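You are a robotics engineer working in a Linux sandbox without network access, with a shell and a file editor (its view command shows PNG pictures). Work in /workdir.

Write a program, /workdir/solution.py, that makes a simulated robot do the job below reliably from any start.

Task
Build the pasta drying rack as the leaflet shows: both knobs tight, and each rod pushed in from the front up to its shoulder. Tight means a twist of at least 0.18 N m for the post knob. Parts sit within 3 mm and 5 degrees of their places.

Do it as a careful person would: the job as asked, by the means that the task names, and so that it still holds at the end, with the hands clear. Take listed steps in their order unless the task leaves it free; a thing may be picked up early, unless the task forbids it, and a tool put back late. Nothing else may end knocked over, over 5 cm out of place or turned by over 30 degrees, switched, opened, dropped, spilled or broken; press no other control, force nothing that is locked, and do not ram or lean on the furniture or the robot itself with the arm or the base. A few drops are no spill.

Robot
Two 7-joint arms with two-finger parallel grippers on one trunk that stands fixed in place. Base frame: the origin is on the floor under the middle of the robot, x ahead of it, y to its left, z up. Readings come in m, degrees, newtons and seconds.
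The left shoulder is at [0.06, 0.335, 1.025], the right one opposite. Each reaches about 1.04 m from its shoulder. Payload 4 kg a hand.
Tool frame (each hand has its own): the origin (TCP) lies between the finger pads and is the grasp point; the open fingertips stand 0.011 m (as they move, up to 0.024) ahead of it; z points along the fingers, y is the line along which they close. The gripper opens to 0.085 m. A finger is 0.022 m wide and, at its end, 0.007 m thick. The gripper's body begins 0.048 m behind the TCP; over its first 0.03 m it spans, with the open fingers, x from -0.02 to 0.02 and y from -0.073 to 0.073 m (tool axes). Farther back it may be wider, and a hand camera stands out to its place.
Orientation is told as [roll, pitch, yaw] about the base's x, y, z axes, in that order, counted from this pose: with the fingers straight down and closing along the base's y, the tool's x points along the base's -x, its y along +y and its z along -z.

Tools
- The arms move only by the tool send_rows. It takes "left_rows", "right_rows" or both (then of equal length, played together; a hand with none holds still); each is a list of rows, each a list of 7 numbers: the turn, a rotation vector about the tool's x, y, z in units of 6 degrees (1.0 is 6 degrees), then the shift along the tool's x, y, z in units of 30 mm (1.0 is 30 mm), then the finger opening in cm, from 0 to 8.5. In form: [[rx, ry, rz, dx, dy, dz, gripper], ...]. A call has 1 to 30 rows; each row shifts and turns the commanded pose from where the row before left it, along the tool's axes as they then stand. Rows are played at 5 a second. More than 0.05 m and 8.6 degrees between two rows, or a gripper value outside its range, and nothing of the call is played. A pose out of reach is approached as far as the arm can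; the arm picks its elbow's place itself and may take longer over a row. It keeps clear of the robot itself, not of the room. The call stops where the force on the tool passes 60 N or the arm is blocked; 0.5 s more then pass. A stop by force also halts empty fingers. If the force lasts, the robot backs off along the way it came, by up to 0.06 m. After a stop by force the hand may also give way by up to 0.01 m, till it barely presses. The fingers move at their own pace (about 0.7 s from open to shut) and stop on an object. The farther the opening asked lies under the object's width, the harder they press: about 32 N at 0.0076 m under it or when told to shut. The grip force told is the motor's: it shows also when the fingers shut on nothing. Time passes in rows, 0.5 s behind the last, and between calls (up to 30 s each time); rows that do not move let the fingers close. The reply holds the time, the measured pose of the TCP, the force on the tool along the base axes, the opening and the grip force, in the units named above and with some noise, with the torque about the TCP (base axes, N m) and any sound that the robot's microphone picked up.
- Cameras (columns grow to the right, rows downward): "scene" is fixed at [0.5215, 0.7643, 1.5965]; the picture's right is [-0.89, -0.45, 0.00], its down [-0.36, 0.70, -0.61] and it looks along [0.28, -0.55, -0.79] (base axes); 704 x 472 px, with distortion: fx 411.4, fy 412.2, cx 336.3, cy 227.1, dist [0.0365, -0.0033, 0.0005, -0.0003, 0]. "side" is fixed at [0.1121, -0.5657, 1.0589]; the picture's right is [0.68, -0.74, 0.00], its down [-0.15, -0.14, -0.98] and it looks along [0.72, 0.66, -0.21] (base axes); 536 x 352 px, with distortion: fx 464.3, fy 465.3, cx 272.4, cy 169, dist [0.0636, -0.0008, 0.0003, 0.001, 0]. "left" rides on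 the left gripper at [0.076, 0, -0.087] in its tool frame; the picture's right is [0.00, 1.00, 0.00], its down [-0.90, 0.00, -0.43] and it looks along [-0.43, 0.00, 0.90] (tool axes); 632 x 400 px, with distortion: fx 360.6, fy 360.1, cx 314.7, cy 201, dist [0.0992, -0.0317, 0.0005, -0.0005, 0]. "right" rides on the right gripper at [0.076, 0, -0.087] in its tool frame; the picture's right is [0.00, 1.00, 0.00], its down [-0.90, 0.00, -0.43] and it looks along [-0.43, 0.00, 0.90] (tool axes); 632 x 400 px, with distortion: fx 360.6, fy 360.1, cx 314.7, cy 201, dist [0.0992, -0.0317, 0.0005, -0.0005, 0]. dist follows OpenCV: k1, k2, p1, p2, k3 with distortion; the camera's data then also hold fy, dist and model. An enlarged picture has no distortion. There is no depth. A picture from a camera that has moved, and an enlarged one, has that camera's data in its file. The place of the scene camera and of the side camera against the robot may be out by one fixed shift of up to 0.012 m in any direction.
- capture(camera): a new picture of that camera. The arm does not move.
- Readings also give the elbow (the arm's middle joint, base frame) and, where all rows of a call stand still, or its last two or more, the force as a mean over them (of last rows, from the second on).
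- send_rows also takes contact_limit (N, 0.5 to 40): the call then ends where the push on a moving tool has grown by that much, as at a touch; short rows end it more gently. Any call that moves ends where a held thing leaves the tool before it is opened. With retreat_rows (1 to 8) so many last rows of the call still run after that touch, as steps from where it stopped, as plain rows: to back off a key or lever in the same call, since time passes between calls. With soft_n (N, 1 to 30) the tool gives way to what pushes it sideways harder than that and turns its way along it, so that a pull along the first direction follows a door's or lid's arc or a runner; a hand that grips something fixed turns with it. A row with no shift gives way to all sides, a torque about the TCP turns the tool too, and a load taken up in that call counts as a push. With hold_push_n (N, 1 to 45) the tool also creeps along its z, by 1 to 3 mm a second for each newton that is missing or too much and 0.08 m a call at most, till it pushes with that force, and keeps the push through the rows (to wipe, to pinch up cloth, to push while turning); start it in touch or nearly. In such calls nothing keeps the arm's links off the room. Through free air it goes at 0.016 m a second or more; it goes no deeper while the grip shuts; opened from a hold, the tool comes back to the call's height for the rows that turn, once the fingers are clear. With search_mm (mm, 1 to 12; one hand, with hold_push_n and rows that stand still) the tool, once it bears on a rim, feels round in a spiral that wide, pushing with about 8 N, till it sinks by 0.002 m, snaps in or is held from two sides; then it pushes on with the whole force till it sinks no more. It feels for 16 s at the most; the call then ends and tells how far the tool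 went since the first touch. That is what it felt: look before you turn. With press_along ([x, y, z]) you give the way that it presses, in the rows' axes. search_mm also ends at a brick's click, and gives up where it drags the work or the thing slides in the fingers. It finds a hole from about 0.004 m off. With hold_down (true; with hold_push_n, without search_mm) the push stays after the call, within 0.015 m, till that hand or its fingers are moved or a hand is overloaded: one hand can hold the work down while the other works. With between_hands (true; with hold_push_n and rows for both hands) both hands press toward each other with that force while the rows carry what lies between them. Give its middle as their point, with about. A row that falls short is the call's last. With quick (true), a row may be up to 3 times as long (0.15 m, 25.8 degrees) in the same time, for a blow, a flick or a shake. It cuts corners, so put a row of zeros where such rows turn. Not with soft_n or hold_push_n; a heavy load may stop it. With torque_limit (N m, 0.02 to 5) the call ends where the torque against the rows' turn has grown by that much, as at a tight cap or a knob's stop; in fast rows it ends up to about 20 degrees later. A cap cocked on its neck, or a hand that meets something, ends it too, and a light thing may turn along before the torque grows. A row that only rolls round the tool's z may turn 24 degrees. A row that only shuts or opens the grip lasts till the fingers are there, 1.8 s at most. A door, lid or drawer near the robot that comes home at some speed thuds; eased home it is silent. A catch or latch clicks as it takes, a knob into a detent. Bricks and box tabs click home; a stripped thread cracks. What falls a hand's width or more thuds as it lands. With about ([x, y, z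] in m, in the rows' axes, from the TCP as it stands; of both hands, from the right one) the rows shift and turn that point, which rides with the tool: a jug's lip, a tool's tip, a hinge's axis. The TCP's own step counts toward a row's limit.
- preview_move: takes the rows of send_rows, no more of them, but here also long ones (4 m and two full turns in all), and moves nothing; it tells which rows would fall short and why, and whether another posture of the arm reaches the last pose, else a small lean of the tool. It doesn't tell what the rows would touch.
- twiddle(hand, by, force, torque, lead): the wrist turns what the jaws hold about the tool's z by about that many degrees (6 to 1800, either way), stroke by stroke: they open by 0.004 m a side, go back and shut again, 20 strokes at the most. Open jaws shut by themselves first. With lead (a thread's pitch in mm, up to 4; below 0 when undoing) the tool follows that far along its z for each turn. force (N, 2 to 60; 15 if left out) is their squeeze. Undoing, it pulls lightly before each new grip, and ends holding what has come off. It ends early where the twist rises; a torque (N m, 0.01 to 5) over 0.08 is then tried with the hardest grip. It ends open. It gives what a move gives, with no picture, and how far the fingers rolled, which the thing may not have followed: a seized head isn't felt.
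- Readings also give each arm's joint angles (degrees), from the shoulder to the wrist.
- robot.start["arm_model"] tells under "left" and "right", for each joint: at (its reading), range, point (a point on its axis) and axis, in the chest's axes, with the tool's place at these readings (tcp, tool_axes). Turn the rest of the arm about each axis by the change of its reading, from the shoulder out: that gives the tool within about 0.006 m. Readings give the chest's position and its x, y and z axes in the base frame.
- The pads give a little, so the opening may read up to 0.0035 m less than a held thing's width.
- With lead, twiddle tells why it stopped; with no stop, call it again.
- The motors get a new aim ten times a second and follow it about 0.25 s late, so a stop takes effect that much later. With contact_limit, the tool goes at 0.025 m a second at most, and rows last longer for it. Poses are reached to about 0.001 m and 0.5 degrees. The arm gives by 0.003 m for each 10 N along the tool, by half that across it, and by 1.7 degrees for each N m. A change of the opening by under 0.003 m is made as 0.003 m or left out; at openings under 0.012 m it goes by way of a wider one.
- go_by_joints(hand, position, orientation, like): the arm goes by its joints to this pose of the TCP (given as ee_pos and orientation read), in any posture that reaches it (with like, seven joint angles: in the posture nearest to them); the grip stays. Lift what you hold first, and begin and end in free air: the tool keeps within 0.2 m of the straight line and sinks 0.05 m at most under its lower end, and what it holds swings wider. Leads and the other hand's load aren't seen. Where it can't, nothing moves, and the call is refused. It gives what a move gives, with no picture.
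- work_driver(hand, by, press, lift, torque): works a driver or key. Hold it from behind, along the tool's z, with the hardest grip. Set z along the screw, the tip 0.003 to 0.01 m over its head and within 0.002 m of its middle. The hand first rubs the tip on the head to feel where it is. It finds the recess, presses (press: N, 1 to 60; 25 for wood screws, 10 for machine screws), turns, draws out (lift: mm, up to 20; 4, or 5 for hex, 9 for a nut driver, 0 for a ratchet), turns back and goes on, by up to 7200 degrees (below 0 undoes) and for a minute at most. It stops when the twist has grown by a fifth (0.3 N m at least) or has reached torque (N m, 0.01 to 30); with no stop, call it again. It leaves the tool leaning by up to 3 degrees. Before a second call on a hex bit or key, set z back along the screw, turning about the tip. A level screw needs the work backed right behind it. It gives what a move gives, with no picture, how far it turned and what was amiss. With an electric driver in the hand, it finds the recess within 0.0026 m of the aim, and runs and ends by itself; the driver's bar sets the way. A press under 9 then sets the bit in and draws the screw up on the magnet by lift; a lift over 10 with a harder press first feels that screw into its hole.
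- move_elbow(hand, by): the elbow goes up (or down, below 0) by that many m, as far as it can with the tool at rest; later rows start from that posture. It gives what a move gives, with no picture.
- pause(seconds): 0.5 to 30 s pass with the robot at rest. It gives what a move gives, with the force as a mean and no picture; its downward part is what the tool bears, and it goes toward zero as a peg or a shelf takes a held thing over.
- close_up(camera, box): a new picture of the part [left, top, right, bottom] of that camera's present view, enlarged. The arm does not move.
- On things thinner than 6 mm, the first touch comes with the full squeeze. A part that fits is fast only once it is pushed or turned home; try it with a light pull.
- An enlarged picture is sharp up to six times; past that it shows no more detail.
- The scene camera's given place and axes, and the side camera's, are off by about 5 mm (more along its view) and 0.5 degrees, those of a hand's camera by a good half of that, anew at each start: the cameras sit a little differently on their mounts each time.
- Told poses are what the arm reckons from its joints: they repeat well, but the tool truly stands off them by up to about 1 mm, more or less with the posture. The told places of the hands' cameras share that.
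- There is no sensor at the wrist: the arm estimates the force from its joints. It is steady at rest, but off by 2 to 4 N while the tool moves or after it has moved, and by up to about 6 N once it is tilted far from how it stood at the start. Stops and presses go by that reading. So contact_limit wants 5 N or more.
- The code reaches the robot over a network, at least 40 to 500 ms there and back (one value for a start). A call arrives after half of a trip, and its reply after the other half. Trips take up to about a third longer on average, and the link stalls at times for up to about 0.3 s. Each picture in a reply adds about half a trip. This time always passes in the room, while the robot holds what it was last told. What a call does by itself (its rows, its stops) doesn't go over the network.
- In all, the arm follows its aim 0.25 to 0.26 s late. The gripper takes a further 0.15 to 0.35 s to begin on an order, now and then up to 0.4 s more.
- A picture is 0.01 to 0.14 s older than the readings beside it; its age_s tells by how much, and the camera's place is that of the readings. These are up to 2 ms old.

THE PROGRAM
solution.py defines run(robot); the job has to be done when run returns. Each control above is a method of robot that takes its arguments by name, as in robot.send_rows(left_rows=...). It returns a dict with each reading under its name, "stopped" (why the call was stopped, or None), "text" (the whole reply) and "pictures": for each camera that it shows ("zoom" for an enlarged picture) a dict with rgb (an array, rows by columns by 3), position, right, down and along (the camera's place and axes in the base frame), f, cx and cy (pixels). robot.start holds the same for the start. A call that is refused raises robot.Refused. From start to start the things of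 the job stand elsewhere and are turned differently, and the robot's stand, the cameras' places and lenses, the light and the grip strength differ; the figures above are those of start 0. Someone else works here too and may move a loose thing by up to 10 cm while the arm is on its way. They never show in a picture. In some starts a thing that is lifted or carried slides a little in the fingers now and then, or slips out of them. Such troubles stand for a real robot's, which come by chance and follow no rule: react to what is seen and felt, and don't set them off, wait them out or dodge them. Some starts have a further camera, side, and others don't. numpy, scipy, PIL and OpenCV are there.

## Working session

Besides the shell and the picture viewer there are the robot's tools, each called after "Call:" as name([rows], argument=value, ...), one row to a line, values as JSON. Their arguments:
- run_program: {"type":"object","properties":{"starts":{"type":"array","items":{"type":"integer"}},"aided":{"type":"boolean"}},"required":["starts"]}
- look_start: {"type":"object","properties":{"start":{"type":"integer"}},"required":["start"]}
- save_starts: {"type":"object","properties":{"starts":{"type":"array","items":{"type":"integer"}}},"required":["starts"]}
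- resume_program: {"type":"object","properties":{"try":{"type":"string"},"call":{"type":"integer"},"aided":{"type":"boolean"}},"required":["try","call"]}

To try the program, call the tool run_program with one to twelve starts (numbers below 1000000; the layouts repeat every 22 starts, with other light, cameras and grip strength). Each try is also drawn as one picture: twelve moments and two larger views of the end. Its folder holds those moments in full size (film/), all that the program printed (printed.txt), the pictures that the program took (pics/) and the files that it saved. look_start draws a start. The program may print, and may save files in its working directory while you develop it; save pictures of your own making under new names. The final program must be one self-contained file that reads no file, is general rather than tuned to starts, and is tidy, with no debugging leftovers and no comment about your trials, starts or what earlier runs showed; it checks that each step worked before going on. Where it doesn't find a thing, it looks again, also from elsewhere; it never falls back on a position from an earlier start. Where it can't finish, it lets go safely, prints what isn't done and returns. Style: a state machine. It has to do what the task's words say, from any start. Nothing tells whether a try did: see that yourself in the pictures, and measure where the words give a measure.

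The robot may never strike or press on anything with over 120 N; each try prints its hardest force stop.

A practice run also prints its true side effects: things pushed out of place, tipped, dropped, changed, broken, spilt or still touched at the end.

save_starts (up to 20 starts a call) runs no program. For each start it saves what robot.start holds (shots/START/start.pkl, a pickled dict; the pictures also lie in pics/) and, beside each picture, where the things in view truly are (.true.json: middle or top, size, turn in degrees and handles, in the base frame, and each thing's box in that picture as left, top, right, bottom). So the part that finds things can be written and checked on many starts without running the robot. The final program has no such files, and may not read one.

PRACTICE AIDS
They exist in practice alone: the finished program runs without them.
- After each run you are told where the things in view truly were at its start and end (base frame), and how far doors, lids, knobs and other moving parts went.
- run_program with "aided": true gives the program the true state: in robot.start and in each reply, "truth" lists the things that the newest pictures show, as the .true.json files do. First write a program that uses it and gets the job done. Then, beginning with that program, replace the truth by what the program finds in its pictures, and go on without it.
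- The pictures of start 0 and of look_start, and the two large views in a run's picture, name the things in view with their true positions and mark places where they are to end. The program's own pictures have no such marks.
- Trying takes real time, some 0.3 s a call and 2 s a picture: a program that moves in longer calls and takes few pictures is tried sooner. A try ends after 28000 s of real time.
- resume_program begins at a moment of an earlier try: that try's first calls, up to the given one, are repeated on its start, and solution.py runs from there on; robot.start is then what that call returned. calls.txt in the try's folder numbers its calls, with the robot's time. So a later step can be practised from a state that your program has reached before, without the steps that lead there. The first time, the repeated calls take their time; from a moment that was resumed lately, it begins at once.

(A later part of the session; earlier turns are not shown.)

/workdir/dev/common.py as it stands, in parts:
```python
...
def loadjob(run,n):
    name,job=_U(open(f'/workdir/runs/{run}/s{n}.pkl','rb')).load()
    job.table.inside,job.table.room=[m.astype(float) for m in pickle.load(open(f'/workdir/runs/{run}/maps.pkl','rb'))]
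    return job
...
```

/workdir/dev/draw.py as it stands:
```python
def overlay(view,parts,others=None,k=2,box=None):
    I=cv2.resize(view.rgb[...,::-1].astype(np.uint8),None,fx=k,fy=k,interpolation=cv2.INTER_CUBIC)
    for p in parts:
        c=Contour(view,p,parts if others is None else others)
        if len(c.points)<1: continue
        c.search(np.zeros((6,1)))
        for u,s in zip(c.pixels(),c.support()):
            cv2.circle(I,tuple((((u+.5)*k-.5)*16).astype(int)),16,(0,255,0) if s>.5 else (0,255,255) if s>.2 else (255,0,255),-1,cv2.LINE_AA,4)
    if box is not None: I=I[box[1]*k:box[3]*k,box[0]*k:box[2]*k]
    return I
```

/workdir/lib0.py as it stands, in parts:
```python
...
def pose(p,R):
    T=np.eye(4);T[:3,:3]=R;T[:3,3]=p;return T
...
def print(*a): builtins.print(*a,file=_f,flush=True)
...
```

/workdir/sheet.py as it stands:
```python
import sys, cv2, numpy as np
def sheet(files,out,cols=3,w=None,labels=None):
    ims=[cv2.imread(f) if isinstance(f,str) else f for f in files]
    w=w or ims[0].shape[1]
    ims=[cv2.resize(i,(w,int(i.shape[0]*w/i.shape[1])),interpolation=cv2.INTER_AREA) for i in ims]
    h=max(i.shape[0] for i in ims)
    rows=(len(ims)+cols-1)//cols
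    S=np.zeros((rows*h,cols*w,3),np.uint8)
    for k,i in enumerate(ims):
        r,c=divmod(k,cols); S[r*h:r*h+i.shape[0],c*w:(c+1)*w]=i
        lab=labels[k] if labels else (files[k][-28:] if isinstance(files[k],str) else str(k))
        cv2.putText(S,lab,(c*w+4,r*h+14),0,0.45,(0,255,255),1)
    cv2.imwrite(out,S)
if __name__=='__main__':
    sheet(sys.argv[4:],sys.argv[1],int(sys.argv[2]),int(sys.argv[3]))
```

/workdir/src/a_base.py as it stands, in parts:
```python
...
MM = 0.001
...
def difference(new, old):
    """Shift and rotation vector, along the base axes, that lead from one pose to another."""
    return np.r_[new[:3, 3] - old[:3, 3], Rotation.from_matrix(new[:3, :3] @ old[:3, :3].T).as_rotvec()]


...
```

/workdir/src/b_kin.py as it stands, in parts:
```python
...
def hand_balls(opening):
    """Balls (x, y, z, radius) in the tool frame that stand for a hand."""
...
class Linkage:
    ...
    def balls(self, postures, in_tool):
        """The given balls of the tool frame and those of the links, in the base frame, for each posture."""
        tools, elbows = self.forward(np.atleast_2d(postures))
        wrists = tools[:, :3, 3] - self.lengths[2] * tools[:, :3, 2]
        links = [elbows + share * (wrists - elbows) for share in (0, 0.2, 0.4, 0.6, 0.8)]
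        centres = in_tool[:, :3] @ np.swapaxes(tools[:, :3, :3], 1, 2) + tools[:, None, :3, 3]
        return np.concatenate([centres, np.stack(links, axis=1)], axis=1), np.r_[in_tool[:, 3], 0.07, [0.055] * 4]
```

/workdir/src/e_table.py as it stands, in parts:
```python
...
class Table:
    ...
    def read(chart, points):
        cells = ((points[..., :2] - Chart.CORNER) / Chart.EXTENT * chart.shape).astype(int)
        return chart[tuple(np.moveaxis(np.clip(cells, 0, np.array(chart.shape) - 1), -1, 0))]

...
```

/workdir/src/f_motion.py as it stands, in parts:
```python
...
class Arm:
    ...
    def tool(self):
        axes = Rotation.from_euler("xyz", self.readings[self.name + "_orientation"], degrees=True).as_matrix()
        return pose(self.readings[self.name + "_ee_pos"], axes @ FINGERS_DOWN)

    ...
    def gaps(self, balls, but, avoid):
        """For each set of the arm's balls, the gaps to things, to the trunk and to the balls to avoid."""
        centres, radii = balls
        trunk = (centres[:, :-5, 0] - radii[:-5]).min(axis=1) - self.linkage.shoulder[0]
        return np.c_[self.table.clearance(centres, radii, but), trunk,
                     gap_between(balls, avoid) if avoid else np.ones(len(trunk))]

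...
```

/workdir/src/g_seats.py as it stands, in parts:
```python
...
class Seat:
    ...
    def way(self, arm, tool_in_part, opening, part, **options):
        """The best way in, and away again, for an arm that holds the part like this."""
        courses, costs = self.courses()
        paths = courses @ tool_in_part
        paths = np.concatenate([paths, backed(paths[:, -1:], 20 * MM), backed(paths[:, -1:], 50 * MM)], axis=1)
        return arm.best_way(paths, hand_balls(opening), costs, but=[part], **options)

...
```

```bash
cd /workdir && cat dev/trace.py resume.py brief.sh dev/common.py
```

```text
# ---- development tracing (not part of the final program)
import time as _time, pickle as _pickle, traceback as _tb
np.set_printoptions(precision=1,suppress=True,linewidth=200)
_log=open('log.txt','w');_J=[None];_N=[0];_C=[0]
def print(*a): 
    import builtins; builtins.print(*a,file=_log,flush=True)
def _E(e): return np.r_[e[0]*1e3,e[1]*1e3,e[2],e[3]*1e3 if len(e[3])>1 else []]
def _now(): return _J[0].arms[0].readings['time_s']
def _wrap(cls,name,before=None,after=None):
    f=getattr(cls,name)
    def g(self,*a,**k):
        if before: before(self,*a,**k)
        r=f(self,*a,**k)
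        if after: after(self,r,*a,**k)
        return r
    g.__name__=name;setattr(cls,name,g)
class _P(_pickle.Pickler):
    def persistent_id(s,o):
        if isinstance(o,Shape): return o.name
        if _J[0] and o is _J[0].arms[0].robot: return 'robot'
        if isinstance(o,type) and globals().get(o.__name__) is o and o.__name__!='Rotation': return 'class '+o.__name__
def _dump(o,f):
    with open(f,'wb') as h: _P(h).dump(o)
_S=[0]
def _state(name):
    def b(self):
        _J[0]=self;_S[0]+=1;print(f'[{_now():.0f}s cpu {_time.process_time():.0f}] #{_S[0]} call {_C[0]} == {name} {self.seat.name if self.seat else ""}')
        for k in ('pictures','truth'): self.arms[0].readings.pop(k,None)
        t=self.table;big=t.inside,t.room
        if t.room is not None and not os.path.exists('maps.pkl'): _pickle.dump([x.astype('f2') for x in big],open('maps.pkl','wb'))
        t.inside=t.room=None
        try:_dump((name,self),f's{_S[0]}.pkl')
        except Exception as e: print('no dump',e)
        t.inside,t.room=big
    _wrap(Job,name,b)
import os
for _n in 'survey pick bring regrasp line_up insert release verify tighten recover finish inspect'.split():
    if hasattr(Job,_n): _state(_n)
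def _called(self,r,control,**k):
    ex=[l for l in r['text'].split('\n') if l and not l.startswith(('stops so','left_','right_','chest','time_s','left joints','right joints'))]
    if ex and control!='capture' and 'torque_limit' not in k: print('    !',self.name,control,[e[:110] for e in ex],r.get(self.name+'_ft_force'))
    if control=='go_by_joints':
        d=np.array(r[self.name+'_joint angles'])-k['like']
        if np.abs(d).max()>15: print('    posture off',self.name,np.array(k['like']).round(),d.round())
    if control=='capture': _N[0]+=1
def _count(self,*a,**k): _C[0]+=1
_wrap(Arm,'call',_count,after=_called)
def _pic(self,v): v.n=_N[0]
_wrap(Arm,'picture',after=_pic)
_wrap(Arm,'begin',lambda s,w:print('    begin',s.name,f'cost {w.cost:.2f} idx {w.index}',w.postures[0].round(),w.path[0][:3,3]*1000))
_wrap(Job,'close_on',lambda s,p,t,path:print('    take',t.arm.name,f'cost {t.cost:.2f} at',t.grasp.tool[:3,3]*1000,'z',t.grasp.tool[:3,2].round(2)*10,'open',round(t.grasp.opening*1000)),lambda s,r,p,t,path:print('    gap',t.arm.gap,t.arm.readings[t.arm.name+'_grasp_force']))
_wrap(Job,'glance',after=lambda s,r:print('    glance',_E(r)))
_wrap(Job,'screw',after=lambda s,r,*a:print('    screwed',a,r,s.arm.posture))
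_wrap(Seat,'is_home',after=lambda s,r,p:print('    home',s.name,r,_E(s.errors(p))))
def _fl0(s,v): s._g=s.arm.grip
def _fl1(s,r,v):
    six=difference(s.arm.grip,s._g);p=s.arm.load;sup=fitted_alone(v,p.shape,p.pose,ARM_LEEWAY*.01,[o for o in s.table.parts if o.fitted])[0];_F[0]+=1
    print(f'    load{_F[0]} {sup:.2f}',(carry(s.arm.grip,p.shape.middle)-carry(s._g,p.shape.middle))*1e3,np.degrees(six[3:]))
    cv2.imwrite(f'fit{_F[0]}.jpg',np.hstack([overlay(x,[p],s.table.parts,k=1) for x in v]))
_wrap(Job,'find_load',_fl0,_fl1)
def _ad0(s,*a): s._n=len(s.parts)
def _ad1(s,r,*a):
    if _S[0]>1: print('    adopted',[(p.shape.name,p.middle*1e3) for p in s.parts[s._n:]])
_wrap(Table,'adopt',_ad0,_ad1)
_fit=fit;_F=[0]
def fit(views,leeways,others,mounts=False):
    b={p:p.pose for p in leeways};nud=[v.nudge for v in views];r=_fit(views,leeways,others,mounts)
    import sys
    if sys._getframe(1).f_code.co_name not in('fitted_alone',):
        _F[0]+=1
        def d(p):
            six=difference(p.pose,b[p]);return f'{p.shape.name} {r[p]:.2f} {(p.middle-carry(b[p],p.shape.middle))*1000} {np.degrees(six[3:])}' if len(leeways)<4 else f'{p.shape.name} {r[p]:.2f}/{norm(six[:3])*1000:.1f}'
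        print(f'    fit{_F[0]}',' | '.join(d(p) for p in leeways if r[p]>0 or len(leeways)<4))
        if len(views)<=4:
            ims=[overlay(v,list(leeways),others,k=1) for v in views];cv2.imwrite(f'fit{_F[0]}.jpg',np.hstack(ims))
            _dump(([(dict(rgb=v.rgb.astype('u1'),f=v.focal[0],fy=v.focal[1],cx=v.centre[0],cy=v.centre[1],dist=v.distortion,position=v.told[:3,3],right=v.told[:3,0],down=v.told[:3,1],along=v.told[:3,2]),v.arm.mount,v.arm.table_tint,v.arm_range.astype('f2')) for v in views],leeways,b,list(others)),f'fit{_F[0]}.pkl')
    return r
_run=run
def run(robot):
    try: _run(robot)
    except Exception: print(_tb.format_exc());raise

_SCR=[None]
def _s0(s,*a): _SCR[0]=[f'[{s.arm.strength}N]']
def _s1(s,r,*a): print('    twists',' '.join(_SCR[0]));_SCR[0]=None
_wrap(Job,'screw',_s0,_s1)
_wrap(Job,'twist_let_go',after=lambda s,r,a:_SCR[0].append(f'{r*100:.0f}'))
_call0=Arm.call
def _call(self,control,**k):
    if control!='go_by_joints': return _call0(self,control,**k)
    line=np.linspace(self.posture,k['like'],20);B=self.linkage.balls(line,hand_balls(self.gap));g=gap_between(B,self.other.balls(hand_balls(self.other.gap)))
    rec=dict(h=self.name,a=self.posture,b=k['like'],o=self.other.posture,ga=self.gap,go=self.other.gap,g=g,ok=False)
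    try:
        r=_call0(self,control,**k);rec['ok']=True;return r
    except NoWay: print('    REFUSED gaps',(g[[0,-1]]*1e3),round(g.min()*1e3),self.posture.round(),np.round(k['like']));raise
    finally: _pickle.dump(rec,open('legs.pkl','ab'))
Arm.call=_call
class _U(_pickle.Unpickler):
    def persistent_load(s,i):
        if i=='robot': return s.robot
        if i.startswith('class '): return globals()[i[6:]]
        return next(x for x in SHAPES if x.name==i)
def _load(robot,blob,maps):
    import io
    u=_U(io.BytesIO(blob));u.robot=robot;name,job=u.load()
    job.table.inside,job.table.room=[m.astype(float) for m in _pickle.loads(maps)]
    if robot is not None: job.arms[0].readings.update({k:v for k,v in robot.start.items() if k.startswith(('left_','right_','time'))})
    _J[0]=job;return name,job
#!/usr/bin/env python3
# resume.py RUN STATE [experiment.py]  -> solution.py ; prints the call number
import sys,os,re,zlib,base64
run,n=sys.argv[1],int(sys.argv[2]);os.system('/workdir/build.sh dev >/dev/null')
d=f'/workdir/runs/{run}/';m=re.search(rf'#{n} call (\d+) (.*)',open(d+'log.txt').read())
call=int(m.group(1)) if m else -1
enc=lambda f:base64.b64encode(zlib.compress(open(d+f,'rb').read())).decode()
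s=open('/workdir/solution.py').read()+f"""
import zlib,base64
_B=[zlib.decompress(base64.b64decode(x)) for x in ({enc(f's{n}.pkl')!r},{enc('maps.pkl')!r})]
def experiment(job,name): job.run(getattr(job,name))
"""+(open(sys.argv[3]).read() if len(sys.argv)>3 else '')+f"""
def _run(robot):
    _C[0]={call};_S[0]={n-1}
    name,job=_load(robot,*_B);experiment(job,name)
"""
open('/workdir/solution.py','w').write(s);print('try',run,'call',call,m and m.group(2))
#!/bin/bash
# troubles and notable lines of a run
for r in "$@"; do echo "--- $r: $(grep '^\[' runs/$r/log.txt | tail -1)"; awk '/^\[/{st=$4" "$6} /^[a-zA-Z]/{print st, $0} /REFUSED|posture off|^    !/{print st, $0} /== (regrasp|turn_rack|square)/{print}' runs/$r/log.txt | cut -c1-150 | head -${N:-25}; done
import pickle,sys,time,glob
for _f in sorted(glob.glob('/workdir/src/[a-z]_*.py')): exec(compile(open(_f).read(),_f,'exec'))
sys.path.insert(0,'/workdir')
from sheet import sheet
np.set_printoptions(precision=2,suppress=True,linewidth=170)
exec(open('/workdir/dev/draw.py').read())
TRUTH=pickle.load(open('/workdir/truth_all.pkl','rb'))
S0=pickle.load(open('/workdir/shots/0/start.pkl','rb'))
class FA:
    def __init__(s,h): s.name=h;s.mount=np.zeros(6);s.table_tint=np.zeros(3);s.K=Linkage(S0['arm_model'][h],pose(S0['chest position'],np.array(S0['chest axes']).T))
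def tool_of(L,h): return pose(L[h+'_ee_pos'],Rotation.from_euler('xyz',L[h+'_orientation'],degrees=True).as_matrix()@np.diag([-1,1,-1]))
def load(run):
    D=pickle.load(open(f'/workdir/runs/{run}/d.pkl','rb'));A={h:FA(h) for h in('left','right')};V=[]
    for d in D:
        L=d['last'];cs=[];rs=[]
        for h in A:
            q=L[h+'_joint angles'];c,r=A[h].K.balls(q,hand_balls(L[h+'_finger_gap']));cs.append(c[0]+tool_of(L,h)[:3,3]-A[h].K.forward(q)[0][:3,3]);rs.append(r)
        v=View(d['pic'],A[d['h']],(np.vstack(cs),np.concatenate(rs)));v.tag=d['tag'];V.append(v)
    return A,V
class _U(pickle.Unpickler):
    def persistent_load(s,i):
        if i=='robot': return None
        if i.startswith('class '): return globals()[i[6:]]
        return next(x for x in SHAPES if x.name==i)
def loadfit(run,n):
    vs,lee,b,others=_U(open(f'/workdir/runs/{run}/fit{n}.pkl','rb')).load();V=[]
    for pic,mount,tint,rng in vs:
        a=FA('left');a.mount=mount;a.table_tint=tint
        v=View(pic,a,(pic['position'][None]+pic['along']*50,np.array([0.01])));v.arm_range=rng.astype('f4');V.append(v)
    after={p:p.pose for p in b}
    for p in b: p.pose=b[p]
    return V,lee,after,others
def loadjob(run,n):
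    name,job=_U(open(f'/workdir/runs/{run}/s{n}.pkl','rb')).load()
    job.table.inside,job.table.room=[m.astype(float) for m in pickle.load(open(f'/workdir/runs/{run}/maps.pkl','rb'))]
    return job
def rectify(v,frame,z0,z1,w=14,k=6):
    eye=carry(inv(frame),v.pose[:3,3]);side=unit(np.cross(Z,eye))
    zs=np.arange(z0*k,z1*k)/k*MM;ws=np.arange(-w*k,w*k)/k*MM
    P=zs[None,:,None]*Z+ws[:,None,None]*side
    I=cv2.remap(v.rgb,v.project(carry(frame,P)).astype('f4'),None,cv2.INTER_CUBIC).clip(0,255)[...,::-1].astype('u1').copy()
    for z in range(z0,z1):
        if z%5==0: cv2.line(I,((z-z0)*k,0),((z-z0)*k,22 if z%10==0 else 10),(0,0,255) if z else (0,255,255),1)
    return I
```

```bash
cd /workdir && cat > /tmp/t1.py <<'E'
exec(open('dev/common.py').read())
job=loadjob('032_start27',72)
arm=job.arm;seat=job.seat;part=arm.load
print(seat.name,arm.name,job.grasp.opening,job.grasp.tool[:3,3]*1000,job.grasp.tool[:3,2])
print('grip diff',difference(inv(arm.grip),job.grasp.tool)*[1e3,1e3,1e3,57,57,57])
for g in (inv(arm.grip),job.grasp.tool):
    w=seat.way(arm,g,job.grasp.opening,part,near=arm.posture)
    print(w and w.cost)
    for m in (1.0,0.5,0,-1,-2):
        w=seat.way(arm,g,job.grasp.opening,part,near=arm.posture,margins=(m*MM,10*MM,6*MM))
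        print(m,w and (w.cost,arm.gaps(arm.linkage.balls(w.postures,hand_balls(job.grasp.opening)),[part],None)[:,0]*1000))
for p in job.table.parts: print(p.shape.name,p.fitted,p.middle*1000,p.pose[:3,2])
E
python3 /tmp/t1.py; grep -n "#6[6-9]\|#7[0-4]" -A6 runs/032_start27/log.txt | cut -c1-200 | head -70
```

```text
rod 4 right 0.027 [ 13.79   0.   -22.  ] [-1.  0.  0.]
grip diff [-0.66 -0.76 -1.7  -0.02  2.31  0.01]
None
1.0 (np.float64(0.4311005262664569), array([81.04, 35.91,  1.76,  1.39,  1.34, 16.98]))
0.5 (np.float64(0.4311005262664569), array([81.04, 35.91,  1.76,  1.39,  1.34, 16.98]))
0 (np.float64(0.4311005262664569), array([81.04, 35.91,  1.76,  1.39,  1.34, 16.98]))
-1 (np.float64(0.4311005262664569), array([81.04, 35.91,  1.76,  1.39,  1.34, 16.98]))
-2 (np.float64(0.4311005262664569), array([81.04, 35.91,  1.76,  1.39,  1.34, 16.98]))
0.48304754604560296
1.0 (np.float64(0.48304754604560296), array([77.51, 34.07,  2.52,  2.12,  2.08, 15.2 ]))
0.5 (np.float64(0.48304754604560296), array([77.51, 34.07,  2.52,  2.12,  2.08, 15.2 ]))
0 (np.float64(0.48304754604560296), array([77.51, 34.07,  2.52,  2.12,  2.08, 15.2 ]))
-1 (np.float64(0.48304754604560296), array([77.51, 34.07,  2.52,  2.12,  2.08, 15.2 ]))
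-2 (np.float64(0.48304754604560296), array([77.51, 34.07,  2.52,  2.12,  2.08, 15.2 ]))
foot False [705.1  108.59 755.07] [ 0. -0.  1.]
rod rest False [ 717.44 -222.01  752.51] [-0.01  0.01  1.  ]
beam True [705.04 109.   974.32] [-1. -0. -0.]
post True [564.23 108.48 873.54] [-0.  0.  1.]
post True [845.12 107.32 873.06] [-0.  0.  1.]
knob True [ 844.5   107.01 1005.92] [-0.01 -0.01  1.  ]
knob True [ 564.85  105.14 1006.03] [ 0.   -0.01  1.  ]
rod False [ 702.9  -274.27  762.8 ] [ 0.94 -0.34  0.  ]
rod False [ 691.4  -308.63  763.39] [ 0.94 -0.34 -0.  ]
rod True [683.99 113.92 974.51] [-0.02  1.    0.04]
rod True [643.6  114.01 971.68] [0.01 1.   0.02]
rod True [604.33 114.41 973.45] [-0.04  1.    0.04]
rod False [ 714.63 -240.4   822.94] [ 0.94 -0.34 -0.04]
212:[1301s cpu 64] #66 call 640 == line_up rod 3
213-    load66 0.87 [ 0.5  0.7 -2.4] [-0.   1.3  0.1]
214-    fit67 rod 0.87 [-0.4  0.  -0.2] [ 0.1 -0.   0. ] | beam 0.89 [ 0.2 -0.5 -0. ] [-0. -0. -0.]
215:[1323s cpu 67] #67 call 651 == insert rod 3
216-    fit68 rod 0.79 [ 0.8 -0.4 -1. ] [-0.4 -0.  -0.4] | beam 0.85 [-0.  -0.1 -0. ] [0. 0. 0.]
217-    glance [117.3   1.1   0.5]
218-    fit69 rod 0.77 [ 0.7 -0.4 -0.6] [-0.5 -0.  -0.4] | beam 0.89 [-0.   0.1  0. ] [-0.  0.  0.]
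219-    glance [85.4  1.4  0.7]
220-    fit70 rod 0.87 [0.1 0.2 0. ] [ 0.1 -0.   0.2] | beam 0.93 [-0.2 -0.2  0.1] [-0.  0.  0.]
221-    glance [29.6  0.7  0.3]
222:[1339s cpu 67] #68 call 665 == release rod 3
223:[1342s cpu 67] #69 call 667 == verify rod 3
224-    fit71 rod 0.86 [-0.4 -2.3 -0.4] [2.2 0.  0.8] | beam 0.87 [ 0.7  0.3 -0. ] [-0.  -0.   0.1]
225-    home rod 3 True [0.8 0.9 2.3]
226:[1342s cpu 68] #70 call 669 == pick rod 4
227-    begin right cost 0.35 idx 0 [ 10.  53.  -0.  60.   0.  67. -30.] [ 675.4 -225.4  850.9]
228-    fit72 rod rest 0.48/1.4 | rod 0.84/1.0 | rod 0.82/0.7 | rod 0.84/1.4
229-    take right cost 1.42 at [ 13.8   0.  -22. ] z [-10.   0.   0.] open 27
230-    gap 0.0136 40.2
231-    load73 0.88 [1.1 0.7 1.1] [-0.  -2.3 -0. ]
232:[1359s cpu 68] #71 call 680 == bring rod 4
233:[1359s cpu 68] #72 call 680 == regrasp rod 4
234-rod 4: there is no spot to lay the rod down
235:[1359s cpu 69] #73 call 680 == recover rod 4
236:[1359s cpu 69] #74 call 680 == bring rod 4
237-[1359s cpu 69] #75 call 680 == regrasp rod 4
238-rod 4: there is no spot to lay the rod down
239-[1359s cpu 69] #76 call 680 == recover rod 4
240-[1359s cpu 69] #77 call 680 == bring rod 4
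241-[1359s cpu 69] #78 call 680 == regrasp rod 4
242-rod 4: there is no spot to lay the rod down
```

```bash
cd /workdir && cat src/b_kin.py
```

```text
# ---------------------------------------------------------------- the shape of an arm

WIDE_OPEN = 85 * MM
PAD = 12 * MM * Z                               # about where the pads bear on a thing, in the tool frame
CAMERA = pose((76 * MM, 0, -87 * MM)) @ turn(Y, -25.5) @ turn(Z, 90)


def fingertip(opening):
    """How far the fingertips stand ahead of the grasp point."""
    return np.interp(opening / MM, (0, 20, 40, 60, 85), (24, 23.7, 22, 18.5, 11)) * MM


def hand_balls(opening):
    """Balls (x, y, z, radius) in the tool frame that stand for a hand."""
    half, tip = opening / MM / 2, fingertip(opening) / MM
    finger = [(x, half + y, tip - back, 0) for x in (-11, 0, 11) for back in (0, 9, 19, 28, 38)
              for y in (0, 13 if back else 8)]
    finger += [(0, half + 10, tip - 50, 13), (0, half + 22, tip - 52, 13)]
    finger += [(0, y, z, 20) for y in (14, 42 + half / 3) for z in (-64, -84)] + [(56, 22, -153, 30)]
    trunk = [(0, 0, -108, 38), (0, 0, -140, 40), (-40, 0, -102, 24), (82, 0, -100, 22), (55, 0, -108, 18),
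             (0, 0, -180, 40), (0, 0, -220, 40), (0, 0, -260, 44), (0, 0, -310, 56)]
    return np.vstack([finger, np.multiply(finger, (1, -1, 1, 1)), trunk]) * MM


def rotations(axis, radians):
    """Many rotations about the y axis (1) or the z axis (2)."""
    i, j = (axis + 1) % 3, (axis + 2) % 3
    result = np.zeros(np.shape(radians) + (3, 3))
    result[..., axis, axis] = 1
    result[..., i, i] = result[..., j, j] = np.cos(radians)
    result[..., j, i] = np.sin(radians)
    result[..., i, j] = -result[..., j, i]
    return result


class Linkage:
    """An arm taken as a ball shoulder, an elbow and a ball wrist. A posture is seven joint angles."""

    SWIVELS = np.radians(np.arange(-40, 81, 10))

    def __init__(self, model, chest):
        points = carry(chest, model["point"] + [model["tcp"]])
        self.shoulder = points[1]
        self.lengths = norm(np.diff(points[1::2], axis=0), axis=1)
        self.side = np.sign(self.shoulder[1])
        self.signs = np.array([-self.side, 1, self.side, 1, self.side, 1, self.side])
        self.limits = np.array(model["range"]).T

    def forward(self, postures):
        """Tool poses and elbows for postures."""
        angles = np.radians(np.asarray(postures) * self.signs)
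        axes, points = np.eye(3), [self.shoulder]
        for k, length in enumerate(self.lengths):
            axes = axes @ rotations(2, angles[..., 2 * k]) @ rotations(1, angles[..., 2 * k + 1])
            points.append(points[-1] + length * axes[..., 2])
        tools = np.zeros(angles.shape[:-1] + (4, 4))
        tools[..., :3, :3] = axes @ rotations(2, angles[..., 6] + np.pi)
        tools[..., :3, 3], tools[..., 3, 3] = points[-1], 1
        return tools, points[1]

    def postures(self, tools):
        """For each tool pose one posture per elbow swivel and wrist flip; out of reach, the elbow is straight."""
        tools = np.asarray(tools)[..., None, :, :]
        upper, fore, hand = self.lengths
        wrist = tools[..., :3, 3] - hand * tools[..., :3, 2] - self.shoulder
        span = np.clip(norm(wrist, axis=-1), 0.15, upper + fore - 1e-9)
        bend = np.arccos((span ** 2 - upper ** 2 - fore ** 2) / (2 * upper * fore))
        spread = np.arctan2(fore * np.sin(bend), upper + fore * np.cos(bend))[..., None]
        line = unit(wrist)
        above = unit(Z - line[..., 2:] * line)
        swivel = self.SWIVELS[:, None]
        elbow = np.cos(spread) * line + np.sin(spread) * (
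            np.cos(swivel) * above + np.sin(swivel) * self.side * np.cross(above, line))
        a1, a2 = np.arctan2(elbow[..., 1], elbow[..., 0]), np.arccos(elbow[..., 2])
        axes = rotations(2, a1) @ rotations(1, a2)
        a3 = np.arctan2(dot(axes[..., 1], line), dot(axes[..., 0], line))
        a4 = np.broadcast_to(bend, a3.shape)
        rest = np.swapaxes(axes @ rotations(2, a3) @ rotations(1, a4), -1, -2) @ tools[..., :3, :3]
        a6 = np.arccos(np.clip(rest[..., 2, 2], -1, 1))
        flips = [np.stack([a1, a2, a3, a4, np.arctan2(s * rest[..., 1, 2], s * rest[..., 0, 2]), s * a6,
                           np.arctan2(-s * rest[..., 2, 1], s * rest[..., 2, 0])], axis=-1) for s in (1, -1)]
        return np.degrees(np.concatenate(flips, axis=-2)) * self.signs

    def strain(self, postures):
        """How awkward postures are: about 0 at ease, infinite at a joint's end or at full stretch."""
        room = np.minimum(postures - self.limits[0], self.limits[1] - postures)
        room[..., 3] = np.minimum(room[..., 3], (postures[..., 3] - 12) * 0.8)
        tight = np.sum(np.clip(1 - room / 28, 0, 1) ** 2, axis=-1) * 3
        twisted = np.sum(((postures[..., 0::2] + (0, 10, 0, 0)) / (150, 110, 200, 300)) ** 2, axis=-1)
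        straight_wrist = np.clip(1 - np.abs(postures[..., 5]) / 25, 0, 1) * 0.4
        return np.where(room.min(axis=-1) > 6, tight + twisted + straight_wrist, np.inf)

    def follow(self, paths):
        """Postures at the poses of each path, and the strain of following it with one swivel and flip."""
        postures = self.postures(paths)
        leaps = np.abs(np.diff(postures, axis=-3)).max(axis=(-1, -3), initial=0)
        return postures, np.where(leaps < 50, self.strain(postures).max(axis=-2) + (leaps / 70) ** 2, np.inf)

    def balls(self, postures, in_tool):
        """The given balls of the tool frame and those of the links, in the base frame, for each posture."""
        tools, elbows = self.forward(np.atleast_2d(postures))
        wrists = tools[:, :3, 3] - self.lengths[2] * tools[:, :3, 2]
        links = [elbows + share * (wrists - elbows) for share in (0, 0.2, 0.4, 0.6, 0.8)]
        centres = in_tool[:, :3] @ np.swapaxes(tools[:, :3, :3], 1, 2) + tools[:, None, :3, 3]
        return np.concatenate([centres, np.stack(links, axis=1)], axis=1), np.r_[in_tool[:, 3], 0.07, [0.055] * 4]
```

```bash
cd /workdir && grep -h "twists\|screwed\|home .*knob" runs/032_start22/log.txt runs/032_start27/log.txt | cut -c1-150 | head -70
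```

```text
    screwed (720,) False [  2.2  61.8 -32.5  48.7 -16.5  14.6  49.2]
    twists [38.1N]
    screwed (900,) False [ 30.1  56.3   8.5  51.7  47.7  17.9 -61.5]
    twists [38.1N]
    screwed (900,) False [ 30.8  56.3   9.9  52.2  46.8  17.1 -61.3]
    twists [38.1N]
    screwed (900,) False [ 30.6  57.1   9.8  51.   47.1  17.4 -61.7]
    twists [38.1N]
    screwed (900,) False [ 29.9  56.7   8.1  51.   47.2  17.8 -60.3]
    twists [38.1N]
    screwed (900,) False [ 30.2  57.    8.4  50.9  48.4  18.3 -62.4]
    twists [38.1N]
    screwed (900,) False [ 29.9  56.7   8.7  51.   46.3  17.8 -60.3]
    twists [38.1N]
    screwed (900,) True [ -5.3  77.3 -82.6  38.8  55.3  35.   23.5]
    twists [38.1N] -2 -16 26 -9 35
    home right knob True [0.  1.  0.4]
    screwed (720,) False [ 22.   54.6   7.2  48.1  50.8  54.  -80.7]
    twists [38.1N]
    screwed (900,) False [ 22.3  55.3   9.5  46.4  46.4  54.  -77.7]
    twists [38.1N]
    screwed (900,) False [ 22.4  55.3   9.6  46.4  46.8  53.9 -77.6]
    twists [38.1N]
    screwed (900,) False [ 21.3  55.5   6.8  45.6  48.6  55.4 -77.9]
    twists [38.1N]
    screwed (900,) False [ 21.5  55.2   7.5  46.3  48.2  54.5 -77.8]
    twists [38.1N]
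    screwed (900,) False [ 21.3  55.2   7.   46.1  48.5  54.8 -77.9]
    twists [38.1N]
    screwed (900,) False [ 21.7  55.6   7.8  45.7  48.4  55.  -77.8]
    twists [38.1N]
    screwed (900,) False [ 22.4  55.2   9.9  46.6  46.1  53.7 -77.6]
    twists [38.1N]
    screwed (900,) False [ 22.3  55.4   9.6  46.1  46.   54.2 -77.4]
    twists [38.1N]
    screwed (900,) False [ 22.   55.    9.   46.7  46.8  53.7 -77.6]
    twists [38.1N]
    screwed (900,) False [ 22.1  55.3   8.6  46.6  47.4  54.3 -78. ]
    twists [38.1N]
    screwed (900,) False [ 22.7  55.3  10.4  46.8  46.5  53.5 -77.9]
    twists [38.1N]
    screwed (900,) False [ 23.2  55.   12.2  47.8  44.6  52.1 -77.7]
    twists [38.1N]
    screwed (900,) False [ 22.1  55.5   9.4  46.6  46.7  53.7 -77.7]
    twists [38.1N]
    screwed (900,) False [ 22.1  55.3   9.3  46.7  46.5  53.7 -77.9]
    twists [38.1N]
    screwed (720,) False [ 33.4  50.7  21.9  45.7  10.1  51.8 -43.3]
    twists [40.2N]
    screwed (900,) False [ 40.6  51.2  36.6  54.1  -1.1  43.2 -39.6]
    twists [40.2N]
    screwed (900,) True [ -7.9  53.1 -36.2  52.4   2.4  42.7  38.1]
    twists [40.2N] 34 17 -35 -14 6 12 27
    home right knob True [-0.3  0.8  0.4]
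    screwed (720,) False [ 34.2  21.1  -4.7  93.4  35.6  50.9 -72.5]
    twists [40.2N]
    screwed (900,) False [ 21.2  46.5 -16.   50.5 -17.8  75.9  76.4]
    twists [0.1N] 1
    screwed (900,) True [-19.7  47.4 -58.8  68.2  10.   75.2  76.4]
    twists [40.2N] 27 40
    home left knob True [1.2 1.1 0.4]
```

```bash
cd /workdir && grep -n "insert beam" -A45 runs/032_start22/log.txt | grep -v fit | cut -c1-170 | head -50;  grep -n "insert beam" -A25 runs/032_start27/log.txt | grep -v fit | cut -c1-170 | head -20
```

```text
66:[370s cpu 43] #21 call 178 == insert beam
68-    glance [30.5  0.8  0.3 30.2 30.7]
70-    glance [26.6  0.9  0.7 28.3 24.9]
72-    glance [25.9  0.7  0.9 28.1 23.7]
74-    glance [26.3  0.8  0.8 28.1 24.4]
76-    glance [26.3  0.9  0.8 28.1 24.5]
78-    glance [26.   0.5  1.  28.  24. ]
80-    glance [25.6  1.2  1.  27.7 23.4]
82-    glance [25.5  0.3  1.1 27.9 23.2]
84-    glance [24.8  1.   1.3 27.5 22.2]
86-    glance [25.6  0.8  1.1 27.5 23.7]
88-    glance [24.6  1.8  1.5 25.5 23.7]
89-    ! right send_rows ['stopped in row 12 (right hand): the force on the tool changed by as much as was asked; the commanded pose now '] [-1.9, 1.6, 0.6]
90-[415s cpu 46] #22 call 236 == release beam
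91-[419s cpu 46] #23 call 238 == verify beam
94-    home beam True [0.7 0.7 0.3 0.5 0.9]
95-[449s cpu 47] #24 call 251 == pick right knob
96-    begin right cost 0.33 idx 15 [ 19.  61. -23.  89.  10. -30.  15.] [700.4 147.5 844.1]
98-    take right cost 5.62 at [ 6.4  0.  28.8] z [-8.9  0.  -4.5] open 47
99-    gap 0.0296 38.1
100-    load35 0.65 [ 1.9 -0.3 -3.7] [-0.1  0.7 -0.1]
101-[460s cpu 48] #25 call 260 == bring right knob
102-    begin right cost 4.71 idx 92 [ 11.  58. -11.  40. -30.  28.  46.] [ 918.6   -3.  1069. ]
103-[466s cpu 48] #26 call 262 == line_up right knob
104-    load36 0.81 [-2.8  0.   3.7] [-0.  -3.1 -0.1]
106-[484s cpu 49] #27 call 272 == insert right knob
108-    glance [8.3 0.6 0.8]
109-[488s cpu 49] #28 call 278 == release right knob
110-    screwed (720,) False [  2.2  61.8 -32.5  48.7 -16.5  14.6  49.2]
111-    twists [38.1N]
52:[330s cpu 36] #17 call 138 == insert beam
54-    glance [30.8  0.4  0.2 31.1 30.5]
56-    glance [24.1  1.1  0.1 24.3 23.9]
57-[343s cpu 36] #18 call 151 == release beam
58-[346s cpu 36] #19 call 153 == verify beam
60-    home beam True [1.  0.9 0.3 1.  1.1]
61-[346s cpu 37] #20 call 155 == pick right knob
62-    begin left cost 0.65 idx 9 [ -4.  36.  -0. 119.  80. -32. -39.] [583.1 210.2 852.9]
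64-    take left cost 4.56 at [12.   0.  37.5] z [-7.1  0.  -7.1] open 47
65-    gap 0.0299 40.2
66-    load22 0.67 [-0.  -0.1  0.3] [-0.   0.6  0. ]
67-[366s cpu 38] #21 call 166 == bring right knob
68-    begin left cost 3.21 idx 61 [ 27.  49.   0.  40.  33.  59. -51.] [ 833.1  103.8 1081.1]
69-[372s cpu 38] #22 call 168 == line_up right knob
70-    load23 0.80 [0.3 0.2 0.4] [-0.1  1.5 -0. ]
72-[388s cpu 39] #23 call 177 == insert right knob
74-    glance [7.9 0.9 1.4]
75-[392s cpu 40] #24 call 183 == release right knob
76-    screwed (720,) False [ 33.4  50.7  21.9  45.7  10.1  51.8 -43.3]
77-    twists [40.2N]
```

```bash
cd /workdir && ls runs/032_start27 | grep -v "^fit\|^s[0-9]" ; ls runs | head -50 | tr '\n' ' '; cat runs/032_start27/printed.txt | head; grep -n "left knob" -A4 runs/032_start27/log.txt | sed -n 20,70p | cut -c1-200; df -h /workdir | tail -1; du -sh runs
```

```text
calls.txt
film.png
legs.pkl
log.txt
maps.pkl
printed.txt
solution.py
003_start0 005_start8 006_start8 007_start8 008_start8 009_start8 010_start8 011_start0 012_start1 013_start8 015_start8 016_start8 017_start8 018_start8 019_start0 019_start15 019_start20 019_start3 019_start4 019_start5 020_start8 021_start8 022_start8 023_start8 024_start2 024_start8 025_start8 026_start8 027_start2 027_start6 027_start8 028_start8 029_start8 030_start8 031_start8 032_start22 032_start27 112:[766s cpu 44] #36 call 377 == line_up left knob
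113-    load34 0.75 [-0.8  0.5  0.4] [ -0.1 -10.8  -0.1]
114:[769s cpu 45] #37 call 380 == bring left knob
115-    begin left cost 1.90 idx 13 [ 38.  19.  -0.  88.  31.  56. -66.] [ 562.2  108.3 1070.9]
116:[772s cpu 45] #38 call 381 == line_up left knob
117-    load35 0.70 [-0.2 -0.   0.4] [-0.   0.7 -0. ]
118-    fit36 knob 0.72 [-0.3 -0.1 -0.7] [-0.2  0.5 -0. ] | beam 0.97 [-0.4 -0.4  0.1] [-0.  0. -0.]
119:[790s cpu 46] #39 call 391 == insert left knob
120-    fit37 knob 0.57 [-0.6 -0.4 -0.1] [ 0.1 -0.4 -0. ] | beam 0.93 [-0.4  0.1 -0. ] [ 0.  -0.  -0.1]
121-    glance [7.1 0.8 0.6]
122:[794s cpu 46] #40 call 397 == release left knob
123-    screwed (720,) False [ 34.2  21.1  -4.7  93.4  35.6  50.9 -72.5]
124-    twists [40.2N]
125:[862s cpu 47] #41 call 422 == verify left knob
126-    fit38 knob 0.81 [ 1.  -0.6 -0.2] [ 0.4  0.1 -0. ] | beam 0.82 [-0.  -0.7 -0. ] [0.  0.  0.3]
127:[862s cpu 47] #42 call 424 == tighten left knob
128-    begin right cost 1.75 idx 19 [ 24.  47. -12.  39. -20.  86.  73.] [ 564.7  105.2 1072.9]
129-    screwed (900,) False [ 21.2  46.5 -16.   50.5 -17.8  75.9  76.4]
130-    twists [0.1N] 1
131:[974s cpu 47] #43 call 464 == verify left knob
132-    fit39 knob 0.77 [1.3 1.5 1.9] [-0.2  0.2 -0. ] | beam 0.88 [0.3 1.1 0. ] [ 0. -0.  0.]
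133:[974s cpu 47] #44 call 466 == tighten left knob
134-    begin left cost 1.75 idx 13 [ 37.  19.  -0.  86.  28.  59. -63.] [ 562.6  107.6 1072.9]
135-    screwed (900,) True [-19.7  47.4 -58.8  68.2  10.   75.2  76.4]
136-    twists [40.2N] 27 40
137:[1052s cpu 48] #45 call 493 == verify left knob
138-    fit40 knob 0.82 [ 0.3 -3.   0.7] [0.3 0.1 0. ] | beam 0.88 [-0.4 -3.4  0. ] [0.  0.  0.1]
139:    home left knob True [1.2 1.1 0.4]
140-[1052s cpu 48] #46 call 495 == pick rod 1
141-    begin right cost 0.47 idx 0 [ 26.  53.  -0.  60.  -1.  66. -26.] [623.2 -53.1 840.7]
142-    fit41 rod 0.74/1.6 | rod 0.82/1.2 | rod 0.86/0.9 | rod 0.48/0.6
143-    take right cost 1.87 at [ 18.8   0.  -22. ] z [-10.   0.   0.] open 27
/dev/vda        252G  2.6G   79G   4% /
899M	runs
```

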